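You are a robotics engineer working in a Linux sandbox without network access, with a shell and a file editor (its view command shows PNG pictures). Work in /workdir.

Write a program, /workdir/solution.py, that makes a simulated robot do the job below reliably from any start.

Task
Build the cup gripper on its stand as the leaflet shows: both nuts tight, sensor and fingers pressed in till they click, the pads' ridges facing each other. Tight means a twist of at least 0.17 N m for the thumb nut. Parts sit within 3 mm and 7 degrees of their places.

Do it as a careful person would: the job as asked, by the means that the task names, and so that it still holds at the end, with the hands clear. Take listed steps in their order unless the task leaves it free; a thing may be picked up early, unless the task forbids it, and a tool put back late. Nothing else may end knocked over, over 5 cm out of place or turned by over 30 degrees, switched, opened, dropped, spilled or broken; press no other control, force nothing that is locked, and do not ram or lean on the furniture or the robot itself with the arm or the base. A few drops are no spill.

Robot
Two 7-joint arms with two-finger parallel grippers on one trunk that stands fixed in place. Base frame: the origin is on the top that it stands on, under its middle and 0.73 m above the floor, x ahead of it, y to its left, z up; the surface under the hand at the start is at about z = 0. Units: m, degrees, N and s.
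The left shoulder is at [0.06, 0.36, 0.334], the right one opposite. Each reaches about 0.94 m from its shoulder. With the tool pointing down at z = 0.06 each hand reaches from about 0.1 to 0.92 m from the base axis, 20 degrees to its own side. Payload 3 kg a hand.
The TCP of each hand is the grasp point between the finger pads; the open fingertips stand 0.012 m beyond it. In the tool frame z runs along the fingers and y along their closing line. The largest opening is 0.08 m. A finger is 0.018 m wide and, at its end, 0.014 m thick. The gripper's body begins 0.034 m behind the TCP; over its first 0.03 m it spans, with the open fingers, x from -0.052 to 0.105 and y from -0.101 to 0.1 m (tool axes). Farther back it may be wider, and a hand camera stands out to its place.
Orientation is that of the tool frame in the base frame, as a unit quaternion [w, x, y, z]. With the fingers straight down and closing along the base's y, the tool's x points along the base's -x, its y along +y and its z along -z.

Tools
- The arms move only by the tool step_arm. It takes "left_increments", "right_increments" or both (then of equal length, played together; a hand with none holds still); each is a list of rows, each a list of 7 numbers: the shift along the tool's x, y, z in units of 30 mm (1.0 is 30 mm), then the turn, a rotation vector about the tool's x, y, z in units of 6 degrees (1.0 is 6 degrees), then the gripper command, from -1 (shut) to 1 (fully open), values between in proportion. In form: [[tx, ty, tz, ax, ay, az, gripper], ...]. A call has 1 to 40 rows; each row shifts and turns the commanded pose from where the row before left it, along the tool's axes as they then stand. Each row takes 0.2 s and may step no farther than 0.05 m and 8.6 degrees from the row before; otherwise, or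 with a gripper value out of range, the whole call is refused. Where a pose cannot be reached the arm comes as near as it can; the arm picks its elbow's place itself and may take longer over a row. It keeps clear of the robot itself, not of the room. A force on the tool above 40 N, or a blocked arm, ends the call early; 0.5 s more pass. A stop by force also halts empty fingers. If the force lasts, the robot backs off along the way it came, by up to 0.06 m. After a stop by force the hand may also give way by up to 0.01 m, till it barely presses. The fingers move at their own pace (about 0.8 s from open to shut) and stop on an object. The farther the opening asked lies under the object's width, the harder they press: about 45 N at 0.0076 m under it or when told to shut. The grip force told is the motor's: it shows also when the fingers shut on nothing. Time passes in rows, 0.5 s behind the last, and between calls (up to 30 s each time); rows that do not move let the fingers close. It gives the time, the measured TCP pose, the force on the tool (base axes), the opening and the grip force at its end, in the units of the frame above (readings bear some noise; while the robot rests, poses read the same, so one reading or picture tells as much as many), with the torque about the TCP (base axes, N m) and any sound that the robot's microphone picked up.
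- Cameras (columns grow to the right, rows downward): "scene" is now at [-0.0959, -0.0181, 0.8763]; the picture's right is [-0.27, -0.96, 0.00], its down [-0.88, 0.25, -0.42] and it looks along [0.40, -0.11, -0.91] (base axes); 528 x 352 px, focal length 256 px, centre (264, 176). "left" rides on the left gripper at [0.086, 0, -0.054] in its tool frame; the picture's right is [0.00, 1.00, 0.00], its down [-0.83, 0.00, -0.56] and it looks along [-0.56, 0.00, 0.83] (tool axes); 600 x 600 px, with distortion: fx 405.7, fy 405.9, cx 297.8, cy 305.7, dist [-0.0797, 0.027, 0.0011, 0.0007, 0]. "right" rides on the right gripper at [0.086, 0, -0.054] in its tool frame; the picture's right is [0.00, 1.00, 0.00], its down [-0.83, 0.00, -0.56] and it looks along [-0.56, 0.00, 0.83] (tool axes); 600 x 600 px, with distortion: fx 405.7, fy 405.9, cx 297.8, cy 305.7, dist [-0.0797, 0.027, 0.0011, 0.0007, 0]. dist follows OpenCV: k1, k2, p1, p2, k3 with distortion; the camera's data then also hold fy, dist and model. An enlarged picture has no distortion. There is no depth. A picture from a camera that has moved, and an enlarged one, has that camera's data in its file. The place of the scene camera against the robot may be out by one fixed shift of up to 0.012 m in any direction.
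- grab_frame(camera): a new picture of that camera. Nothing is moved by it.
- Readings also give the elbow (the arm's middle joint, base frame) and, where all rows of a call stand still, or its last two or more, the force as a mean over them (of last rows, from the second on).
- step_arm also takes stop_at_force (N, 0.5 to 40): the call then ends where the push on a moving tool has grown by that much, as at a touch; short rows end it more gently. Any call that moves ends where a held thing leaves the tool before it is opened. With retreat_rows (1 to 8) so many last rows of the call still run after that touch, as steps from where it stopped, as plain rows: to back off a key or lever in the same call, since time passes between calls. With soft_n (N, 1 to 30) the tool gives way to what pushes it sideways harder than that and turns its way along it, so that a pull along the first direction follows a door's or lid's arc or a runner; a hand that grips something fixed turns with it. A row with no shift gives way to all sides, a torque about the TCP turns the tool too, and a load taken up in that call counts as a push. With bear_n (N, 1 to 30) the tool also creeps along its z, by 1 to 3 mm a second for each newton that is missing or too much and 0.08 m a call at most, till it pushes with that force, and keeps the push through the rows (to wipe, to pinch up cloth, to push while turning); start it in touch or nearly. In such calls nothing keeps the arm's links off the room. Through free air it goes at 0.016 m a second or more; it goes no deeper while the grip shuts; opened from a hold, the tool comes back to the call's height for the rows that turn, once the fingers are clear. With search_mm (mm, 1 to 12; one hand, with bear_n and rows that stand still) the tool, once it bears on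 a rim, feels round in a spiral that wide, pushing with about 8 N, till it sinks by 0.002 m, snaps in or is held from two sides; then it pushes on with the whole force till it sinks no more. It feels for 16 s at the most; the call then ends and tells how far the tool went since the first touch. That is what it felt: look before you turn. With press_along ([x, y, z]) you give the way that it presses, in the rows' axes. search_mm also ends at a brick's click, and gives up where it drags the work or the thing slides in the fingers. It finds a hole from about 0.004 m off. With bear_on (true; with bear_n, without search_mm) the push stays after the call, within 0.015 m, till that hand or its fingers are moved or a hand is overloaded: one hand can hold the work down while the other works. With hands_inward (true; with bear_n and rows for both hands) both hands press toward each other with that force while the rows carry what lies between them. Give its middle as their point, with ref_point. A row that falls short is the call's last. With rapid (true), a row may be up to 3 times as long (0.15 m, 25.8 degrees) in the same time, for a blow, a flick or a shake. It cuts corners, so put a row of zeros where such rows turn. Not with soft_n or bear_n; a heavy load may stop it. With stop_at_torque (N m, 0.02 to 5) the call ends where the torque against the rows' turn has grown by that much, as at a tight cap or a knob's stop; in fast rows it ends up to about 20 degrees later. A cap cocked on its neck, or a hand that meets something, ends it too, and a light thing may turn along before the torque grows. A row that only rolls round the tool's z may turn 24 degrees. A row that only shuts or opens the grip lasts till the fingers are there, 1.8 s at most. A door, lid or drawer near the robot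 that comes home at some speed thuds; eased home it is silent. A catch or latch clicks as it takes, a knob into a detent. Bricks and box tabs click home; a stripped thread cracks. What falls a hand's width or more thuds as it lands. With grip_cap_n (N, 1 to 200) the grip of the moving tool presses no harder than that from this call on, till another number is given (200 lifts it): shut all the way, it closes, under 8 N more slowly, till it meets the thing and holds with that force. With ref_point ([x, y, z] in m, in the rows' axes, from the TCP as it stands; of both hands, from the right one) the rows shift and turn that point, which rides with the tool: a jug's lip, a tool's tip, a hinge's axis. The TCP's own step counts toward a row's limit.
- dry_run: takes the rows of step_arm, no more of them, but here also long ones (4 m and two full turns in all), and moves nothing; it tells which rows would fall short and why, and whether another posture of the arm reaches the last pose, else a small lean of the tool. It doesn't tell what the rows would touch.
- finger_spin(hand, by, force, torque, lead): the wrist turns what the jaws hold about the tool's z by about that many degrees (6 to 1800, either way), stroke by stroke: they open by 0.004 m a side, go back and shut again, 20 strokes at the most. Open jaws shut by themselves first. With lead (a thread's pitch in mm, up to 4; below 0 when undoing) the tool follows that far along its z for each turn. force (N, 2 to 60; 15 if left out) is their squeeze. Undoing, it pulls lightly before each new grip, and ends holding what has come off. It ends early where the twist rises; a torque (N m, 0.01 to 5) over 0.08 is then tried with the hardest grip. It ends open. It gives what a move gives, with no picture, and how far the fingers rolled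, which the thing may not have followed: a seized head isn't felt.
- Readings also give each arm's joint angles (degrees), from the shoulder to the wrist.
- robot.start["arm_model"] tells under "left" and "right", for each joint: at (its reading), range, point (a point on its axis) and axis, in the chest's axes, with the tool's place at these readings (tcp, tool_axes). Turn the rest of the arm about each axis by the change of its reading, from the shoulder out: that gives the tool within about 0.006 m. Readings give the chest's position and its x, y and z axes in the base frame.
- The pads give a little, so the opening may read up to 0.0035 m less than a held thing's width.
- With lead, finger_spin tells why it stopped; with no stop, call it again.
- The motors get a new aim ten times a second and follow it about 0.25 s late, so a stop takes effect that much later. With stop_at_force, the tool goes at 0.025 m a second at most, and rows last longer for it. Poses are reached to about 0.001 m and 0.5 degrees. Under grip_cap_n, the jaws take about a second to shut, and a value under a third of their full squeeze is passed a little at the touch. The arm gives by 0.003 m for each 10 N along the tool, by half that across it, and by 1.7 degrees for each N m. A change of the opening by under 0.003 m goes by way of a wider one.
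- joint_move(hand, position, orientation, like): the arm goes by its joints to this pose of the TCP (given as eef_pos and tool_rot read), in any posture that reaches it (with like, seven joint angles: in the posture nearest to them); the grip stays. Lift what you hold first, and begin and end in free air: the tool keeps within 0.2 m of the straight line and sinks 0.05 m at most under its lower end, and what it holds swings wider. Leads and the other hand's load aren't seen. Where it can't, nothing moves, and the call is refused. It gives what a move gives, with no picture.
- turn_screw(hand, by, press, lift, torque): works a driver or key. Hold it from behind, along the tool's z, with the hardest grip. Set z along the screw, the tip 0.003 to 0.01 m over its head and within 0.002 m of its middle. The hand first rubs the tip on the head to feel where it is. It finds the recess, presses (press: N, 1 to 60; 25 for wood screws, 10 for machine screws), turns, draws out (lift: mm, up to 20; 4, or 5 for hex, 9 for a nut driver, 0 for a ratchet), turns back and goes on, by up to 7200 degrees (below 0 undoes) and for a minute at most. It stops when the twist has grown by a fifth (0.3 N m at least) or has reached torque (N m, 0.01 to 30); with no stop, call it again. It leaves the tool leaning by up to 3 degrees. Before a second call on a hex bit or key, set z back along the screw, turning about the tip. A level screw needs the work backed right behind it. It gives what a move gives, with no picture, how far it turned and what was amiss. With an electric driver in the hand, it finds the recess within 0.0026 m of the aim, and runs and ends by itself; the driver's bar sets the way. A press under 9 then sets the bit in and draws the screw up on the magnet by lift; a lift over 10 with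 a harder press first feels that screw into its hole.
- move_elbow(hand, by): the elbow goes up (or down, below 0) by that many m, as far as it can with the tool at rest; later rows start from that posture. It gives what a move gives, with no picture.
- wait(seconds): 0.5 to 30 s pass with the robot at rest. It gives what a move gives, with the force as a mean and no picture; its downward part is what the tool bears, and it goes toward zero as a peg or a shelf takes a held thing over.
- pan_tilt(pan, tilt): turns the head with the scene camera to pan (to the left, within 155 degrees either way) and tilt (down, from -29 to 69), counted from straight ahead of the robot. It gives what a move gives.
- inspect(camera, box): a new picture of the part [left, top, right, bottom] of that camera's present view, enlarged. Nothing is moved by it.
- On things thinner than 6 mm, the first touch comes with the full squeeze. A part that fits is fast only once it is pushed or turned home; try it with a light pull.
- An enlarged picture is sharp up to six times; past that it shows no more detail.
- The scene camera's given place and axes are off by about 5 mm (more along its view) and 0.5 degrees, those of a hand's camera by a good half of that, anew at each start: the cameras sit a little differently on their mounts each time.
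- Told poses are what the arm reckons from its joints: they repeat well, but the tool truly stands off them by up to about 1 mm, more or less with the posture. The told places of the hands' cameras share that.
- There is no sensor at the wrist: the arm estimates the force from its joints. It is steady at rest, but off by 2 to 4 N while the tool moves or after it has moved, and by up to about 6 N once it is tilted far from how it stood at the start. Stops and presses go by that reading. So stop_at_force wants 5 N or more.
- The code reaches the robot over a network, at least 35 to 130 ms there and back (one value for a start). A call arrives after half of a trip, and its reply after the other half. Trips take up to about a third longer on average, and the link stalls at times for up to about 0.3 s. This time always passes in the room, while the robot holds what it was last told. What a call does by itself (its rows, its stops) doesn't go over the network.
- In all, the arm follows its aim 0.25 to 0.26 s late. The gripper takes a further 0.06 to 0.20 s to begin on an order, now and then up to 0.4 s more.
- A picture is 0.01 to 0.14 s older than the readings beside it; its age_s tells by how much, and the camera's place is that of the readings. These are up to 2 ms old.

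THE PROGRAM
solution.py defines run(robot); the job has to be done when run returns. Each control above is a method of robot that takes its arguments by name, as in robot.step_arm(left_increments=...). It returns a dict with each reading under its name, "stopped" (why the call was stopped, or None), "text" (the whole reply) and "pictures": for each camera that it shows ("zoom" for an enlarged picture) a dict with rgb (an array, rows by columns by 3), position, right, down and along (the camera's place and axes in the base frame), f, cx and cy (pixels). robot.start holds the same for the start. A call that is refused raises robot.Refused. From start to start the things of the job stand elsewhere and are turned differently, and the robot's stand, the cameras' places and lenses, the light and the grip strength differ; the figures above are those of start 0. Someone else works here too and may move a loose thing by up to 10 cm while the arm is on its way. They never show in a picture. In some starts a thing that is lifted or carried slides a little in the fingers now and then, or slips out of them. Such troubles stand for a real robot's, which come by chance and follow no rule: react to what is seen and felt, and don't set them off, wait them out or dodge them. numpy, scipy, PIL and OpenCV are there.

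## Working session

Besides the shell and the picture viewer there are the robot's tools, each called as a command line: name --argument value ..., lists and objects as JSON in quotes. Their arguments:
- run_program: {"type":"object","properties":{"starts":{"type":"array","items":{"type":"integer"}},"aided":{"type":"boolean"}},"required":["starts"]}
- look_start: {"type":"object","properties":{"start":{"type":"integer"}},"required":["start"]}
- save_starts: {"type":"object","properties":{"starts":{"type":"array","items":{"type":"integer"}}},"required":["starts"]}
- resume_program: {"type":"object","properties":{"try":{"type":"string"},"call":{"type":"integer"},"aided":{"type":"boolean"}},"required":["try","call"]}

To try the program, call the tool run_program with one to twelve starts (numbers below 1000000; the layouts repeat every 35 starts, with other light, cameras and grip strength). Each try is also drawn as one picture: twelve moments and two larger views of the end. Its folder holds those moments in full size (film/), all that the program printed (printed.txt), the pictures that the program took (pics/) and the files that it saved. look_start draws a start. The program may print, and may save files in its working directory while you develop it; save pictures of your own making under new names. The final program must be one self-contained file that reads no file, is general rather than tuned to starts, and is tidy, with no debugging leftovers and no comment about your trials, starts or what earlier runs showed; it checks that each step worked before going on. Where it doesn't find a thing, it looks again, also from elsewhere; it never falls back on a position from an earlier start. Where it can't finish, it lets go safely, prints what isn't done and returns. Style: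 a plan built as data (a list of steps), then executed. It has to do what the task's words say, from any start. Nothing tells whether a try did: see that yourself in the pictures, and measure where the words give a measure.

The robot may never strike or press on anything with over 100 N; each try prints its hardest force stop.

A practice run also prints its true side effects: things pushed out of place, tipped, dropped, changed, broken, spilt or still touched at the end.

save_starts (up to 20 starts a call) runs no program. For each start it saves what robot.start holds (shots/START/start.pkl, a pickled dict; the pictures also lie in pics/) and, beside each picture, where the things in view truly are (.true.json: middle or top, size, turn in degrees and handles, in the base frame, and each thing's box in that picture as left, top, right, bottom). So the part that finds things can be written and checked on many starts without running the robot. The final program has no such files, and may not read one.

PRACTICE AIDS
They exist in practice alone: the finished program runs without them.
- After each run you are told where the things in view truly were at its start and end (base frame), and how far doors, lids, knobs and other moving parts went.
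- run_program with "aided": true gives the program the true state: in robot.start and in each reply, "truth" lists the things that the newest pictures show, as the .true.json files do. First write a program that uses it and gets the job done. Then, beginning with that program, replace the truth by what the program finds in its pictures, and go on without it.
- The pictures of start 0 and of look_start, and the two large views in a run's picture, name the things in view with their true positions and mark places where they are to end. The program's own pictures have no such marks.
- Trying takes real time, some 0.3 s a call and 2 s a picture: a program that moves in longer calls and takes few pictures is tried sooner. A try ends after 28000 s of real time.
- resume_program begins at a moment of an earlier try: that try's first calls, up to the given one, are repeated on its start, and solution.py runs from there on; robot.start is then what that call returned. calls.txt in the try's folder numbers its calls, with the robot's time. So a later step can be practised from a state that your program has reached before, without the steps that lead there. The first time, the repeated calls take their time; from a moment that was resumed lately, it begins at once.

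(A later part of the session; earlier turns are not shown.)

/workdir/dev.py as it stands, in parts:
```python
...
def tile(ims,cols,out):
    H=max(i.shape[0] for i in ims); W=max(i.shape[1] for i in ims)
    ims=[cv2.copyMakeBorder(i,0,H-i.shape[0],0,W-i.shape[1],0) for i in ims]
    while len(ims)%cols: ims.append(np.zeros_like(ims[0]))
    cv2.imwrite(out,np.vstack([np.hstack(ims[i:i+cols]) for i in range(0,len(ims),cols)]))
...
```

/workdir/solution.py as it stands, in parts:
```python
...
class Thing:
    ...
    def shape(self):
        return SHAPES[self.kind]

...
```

run_program --starts '[621,571,579]'

```text
start 621: the program ran to its end; ended at 1532 s after 1109 calls; force stops 1, the hardest at 40 N; side effects: none; picture: runs/046_start621/film.png
truly, at the start (base frame, m): adapter disc middle [0.396, 0.393, 0.006], turned -136.0 degrees; light ring middle [0.453, 0.268, 0.005], turned 164.0 degrees; motor block middle [0.2, 0.236, 0.024], turned 55.0 degrees; rail housing middle [0.355, 0.167, 0.009], turned -105.0 degrees; cover plate middle [0.045, 0.097, 0.005], turned -25.0 degrees; toothed slide middle [0.362, -0.105, 0.011], turned -16.0 degrees; end stop middle [0.105, 0.236, 0.011], turned 173.0 degrees; cup pad middle [0.197, -0.349, 0.017], turned -27.0 degrees; toothed slide middle [0.194, -0.033, 0.011], turned -83.0 degrees; end stop middle [0.53, 0.314, 0.011], turned 116.0 degrees; cup pad middle [0.405, 0.027, 0.017], turned 23.0 degrees; thumb nut middle [0.2, -0.198, 0.008], turned -151.0 degrees; gripper finger middle [0.346, -0.192, 0.048], turned -80.0 degrees; thumb nut middle [0.241, 0.078, 0.008], turned -72.0 degrees; gripper finger middle [0.368, -0.314, 0.048], turned -80.0 degrees; cup sensor middle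 [0.489, -0.246, 0.016], turned -133.0 degrees
truly, at the end (base frame, m): adapter disc middle [0.31, 0.0, 0.034], turned 89.0 degrees; light ring middle [0.31, 0.0, 0.045], turned -91.0 degrees; motor block middle [0.31, 0.0, 0.074], turned 90.0 degrees; rail housing middle [0.311, 0.0, 0.089], turned -89.0 degrees; cover plate middle [0.31, 0.0, 0.103], turned 90.0 degrees; toothed slide middle [0.311, 0.016, 0.099], turned 91.0 degrees; end stop middle [0.31, 0.072, 0.099], turned -90.0 degrees; cup pad middle [0.312, -0.047, 0.155], turned -89.0 degrees; toothed slide middle [0.311, -0.016, 0.099], turned -89.0 degrees; end stop middle [0.311, -0.073, 0.099], turned 90.0 degrees; cup pad middle [0.311, 0.047, 0.155], turned 90.0 degrees; thumb nut middle [0.31, 0.02, 0.116], turned -11.0 degrees; gripper finger middle [0.311, 0.05, 0.132], turned -90.0 degrees; thumb nut middle [0.31, -0.02, 0.116], turned 160.0 degrees; gripper finger middle [0.311, -0.05, 0.132], turned -89.0 degrees; cup sensor middle [0.31, 0.0, 0.117], turned -134.0 degrees
The cup gripper is built.

start 571: the program ran to its end; ended at 1551 s after 1177 calls; force stops 0; side effects: none; picture: runs/046_start571/film.png
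truly, at the start (base frame, m): adapter disc middle [0.249, 0.323, 0.006], turned -139.0 degrees; light ring middle [0.165, 0.102, 0.005], turned -143.0 degrees; motor block middle [0.364, 0.339, 0.024], turned -79.0 degrees; rail housing middle [0.3, 0.179, 0.009], turned -89.0 degrees; cover plate middle [0.535, 0.031, 0.005], turned 111.0 degrees; pinion middle [0.546, 0.261, 0.005], turned 33.0 degrees; toothed slide middle [0.27, -0.155, 0.011], turned 33.0 degrees; end stop middle [0.378, 0.251, 0.011], turned 126.0 degrees; cup pad middle [0.219, -0.004, 0.017], turned 46.0 degrees; toothed slide middle [0.499, -0.102, 0.011], turned 107.0 degrees; cup pad middle [0.198, -0.35, 0.017], turned -6.0 degrees; gripper finger middle [0.476, -0.319, 0.048], turned -81.0 degrees; gripper finger middle [0.494, -0.442, 0.048], turned -81.0 degrees; cup sensor middle [0.387, -0.351, 0.016], turned -28.0 degrees; leaflet middle [0.691, 0.028, 0.133], turned -89.0 degrees; parts holder middle [0.485, -0.381, 0.012], turned -81.0 degrees
truly, at the end (base frame, m): adapter disc middle [0.36, -0.05, 0.034], turned -90.0 degrees; light ring middle [0.36, -0.05, 0.045], turned 89.0 degrees; motor block middle [0.36, -0.051, 0.074], turned -90.0 degrees; rail housing middle [0.36, -0.051, 0.089], turned -90.0 degrees; cover plate middle [0.36, -0.05, 0.103], turned 90.0 degrees; pinion middle [0.36, -0.051, 0.093], turned 19.0 degrees; toothed slide middle [0.36, -0.035, 0.099], turned 90.0 degrees; end stop middle [0.36, 0.021, 0.099], turned 90.0 degrees; cup pad middle [0.36, -0.004, 0.155], turned 90.0 degrees; toothed slide middle [0.361, -0.066, 0.099], turned -90.0 degrees; end stop middle [0.36, -0.122, 0.099], turned 90.0 degrees; cup pad middle [0.361, -0.097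, 0.155], turned -90.0 degrees; thumb nut middle [0.36, -0.07, 0.116], turned 125.0 degrees; gripper finger middle [0.361, -0.1, 0.132], turned -90.0 degrees; thumb nut middle [0.36, -0.03, 0.116], turned -93.0 degrees; gripper finger middle [0.36, -0.001, 0.132], turned 90.0 degrees
end stops: the stop does not show in its seat
The cup gripper is built.

start 579: the program ran to its end; ended at 1505 s after 1122 calls; force stops 0; side effects: none; picture: runs/046_start579/film.png
truly, at the start (base frame, m): adapter disc middle [0.186, 0.066, 0.006], turned 127.0 degrees; motor block middle [0.503, 0.273, 0.024], turned -167.0 degrees; rail housing middle [0.398, 0.33, 0.009], turned -83.0 degrees; cover plate middle [0.165, 0.224, 0.005], turned 61.0 degrees; toothed slide middle [0.23, -0.049, 0.011], turned -96.0 degrees; end stop middle [0.445, 0.025, 0.011], turned -140.0 degrees; cup pad middle [0.323, -0.222, 0.017], turned 131.0 degrees; toothed slide middle [0.408, -0.091, 0.011], turned -146.0 degrees; end stop middle [0.512, 0.409, 0.011], turned -169.0 degrees; cup pad middle [0.538, -0.275, 0.017], turned 98.0 degrees; thumb nut middle [0.284, -0.166, 0.008], turned 23.0 degrees; gripper finger middle [0.436, -0.181, 0.048], turned -82.0 degrees; thumb nut middle [0.488, -0.101, 0.008], turned 121.0 degrees; gripper finger middle [0.454, -0.303, 0.048], turned -82.0 degrees; leaflet middle [0.7, 0.093, 0.133], turned -88.0 degrees; parts holder middle [0.445, -0.242, 0.012], turned -82.0 degrees
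truly, at the end (base frame, m): adapter disc middle [0.36, 0.05, 0.034], turned -90.0 degrees; light ring middle [0.361, 0.05, 0.045], turned 90.0 degrees; motor block middle [0.36, 0.05, 0.074], turned -90.0 degrees; rail housing middle [0.36, 0.05, 0.089], turned -90.0 degrees; cover plate middle [0.361, 0.05, 0.103], turned 90.0 degrees; toothed slide middle [0.361, 0.065, 0.099], turned 90.0 degrees; end stop middle [0.36, 0.123, 0.099], turned 90.0 degrees; cup pad middle [0.361, 0.004, 0.155], turned -90.0 degrees; toothed slide middle [0.36, 0.035, 0.099], turned -89.0 degrees; end stop middle [0.36, -0.022, 0.099], turned -90.0 degrees; cup pad middle [0.361, 0.096, 0.155], turned 90.0 degrees; thumb nut middle [0.36, 0.07, 0.116], turned 52.0 degrees; gripper finger middle [0.361, 0.099, 0.132], turned -89.0 degrees; thumb nut middle [0.36, 0.03, 0.116], turned -91.0 degrees; gripper finger middle [0.361, 0.001, 0.132], turned -90.0 degrees; cup sensor middle [0.361, 0.05, 0.117], turned -139.0 degrees
making room: no way to take the part was found
adapter disc: the right hand was stopped on its way
The cup gripper is built.
```

```bash
cd /workdir && export OMP_NUM_THREADS=1; cmp solution.py runs/046_start621/solution.py && echo same; python - <<'EOF'
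import glob,cv2,numpy as np,dev
ims=[]
for s in (621,571,579):
    fs=sorted(glob.glob('runs/046_start%d/pics/*_zoom.png'%s),key=lambda f:int(f.split('/')[-1].split('_')[0]))
    im=cv2.imread(fs[-1]); im=(255*(im/255.)**.75).astype('u1'); h=im.shape[0]; im=im[int(h*.15):int(h*.85)]; im=cv2.resize(im,(560,392),interpolation=cv2.INTER_AREA); cv2.putText(im,str(s),(5,22),0,.8,(0,255,255),2); ims.append(im)
dev.tile(ims,3,'v/m.png')
EOF
```

```text
same
```

View /workdir/v/m.png

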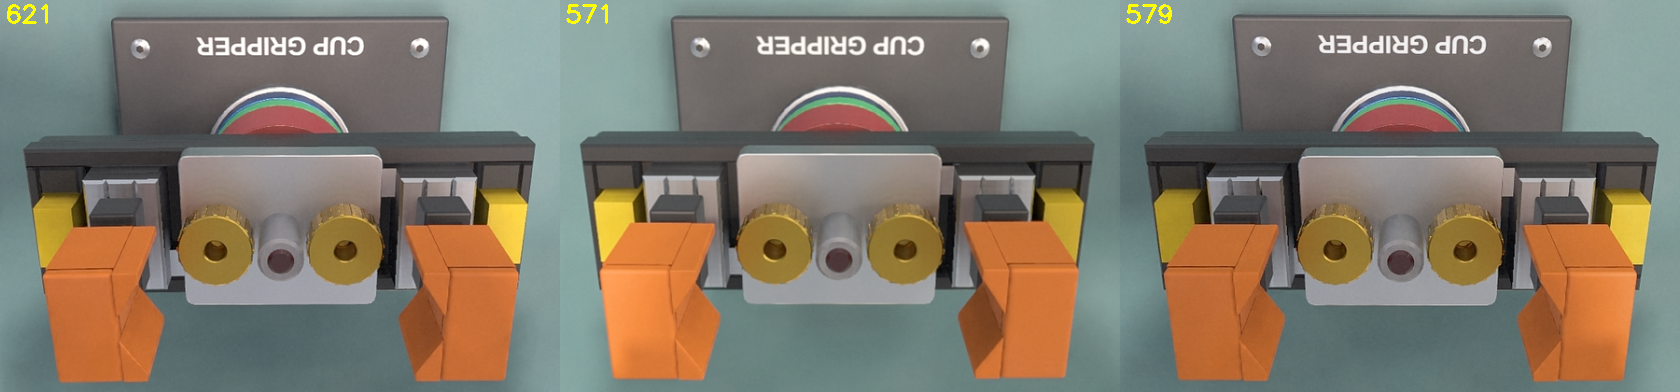

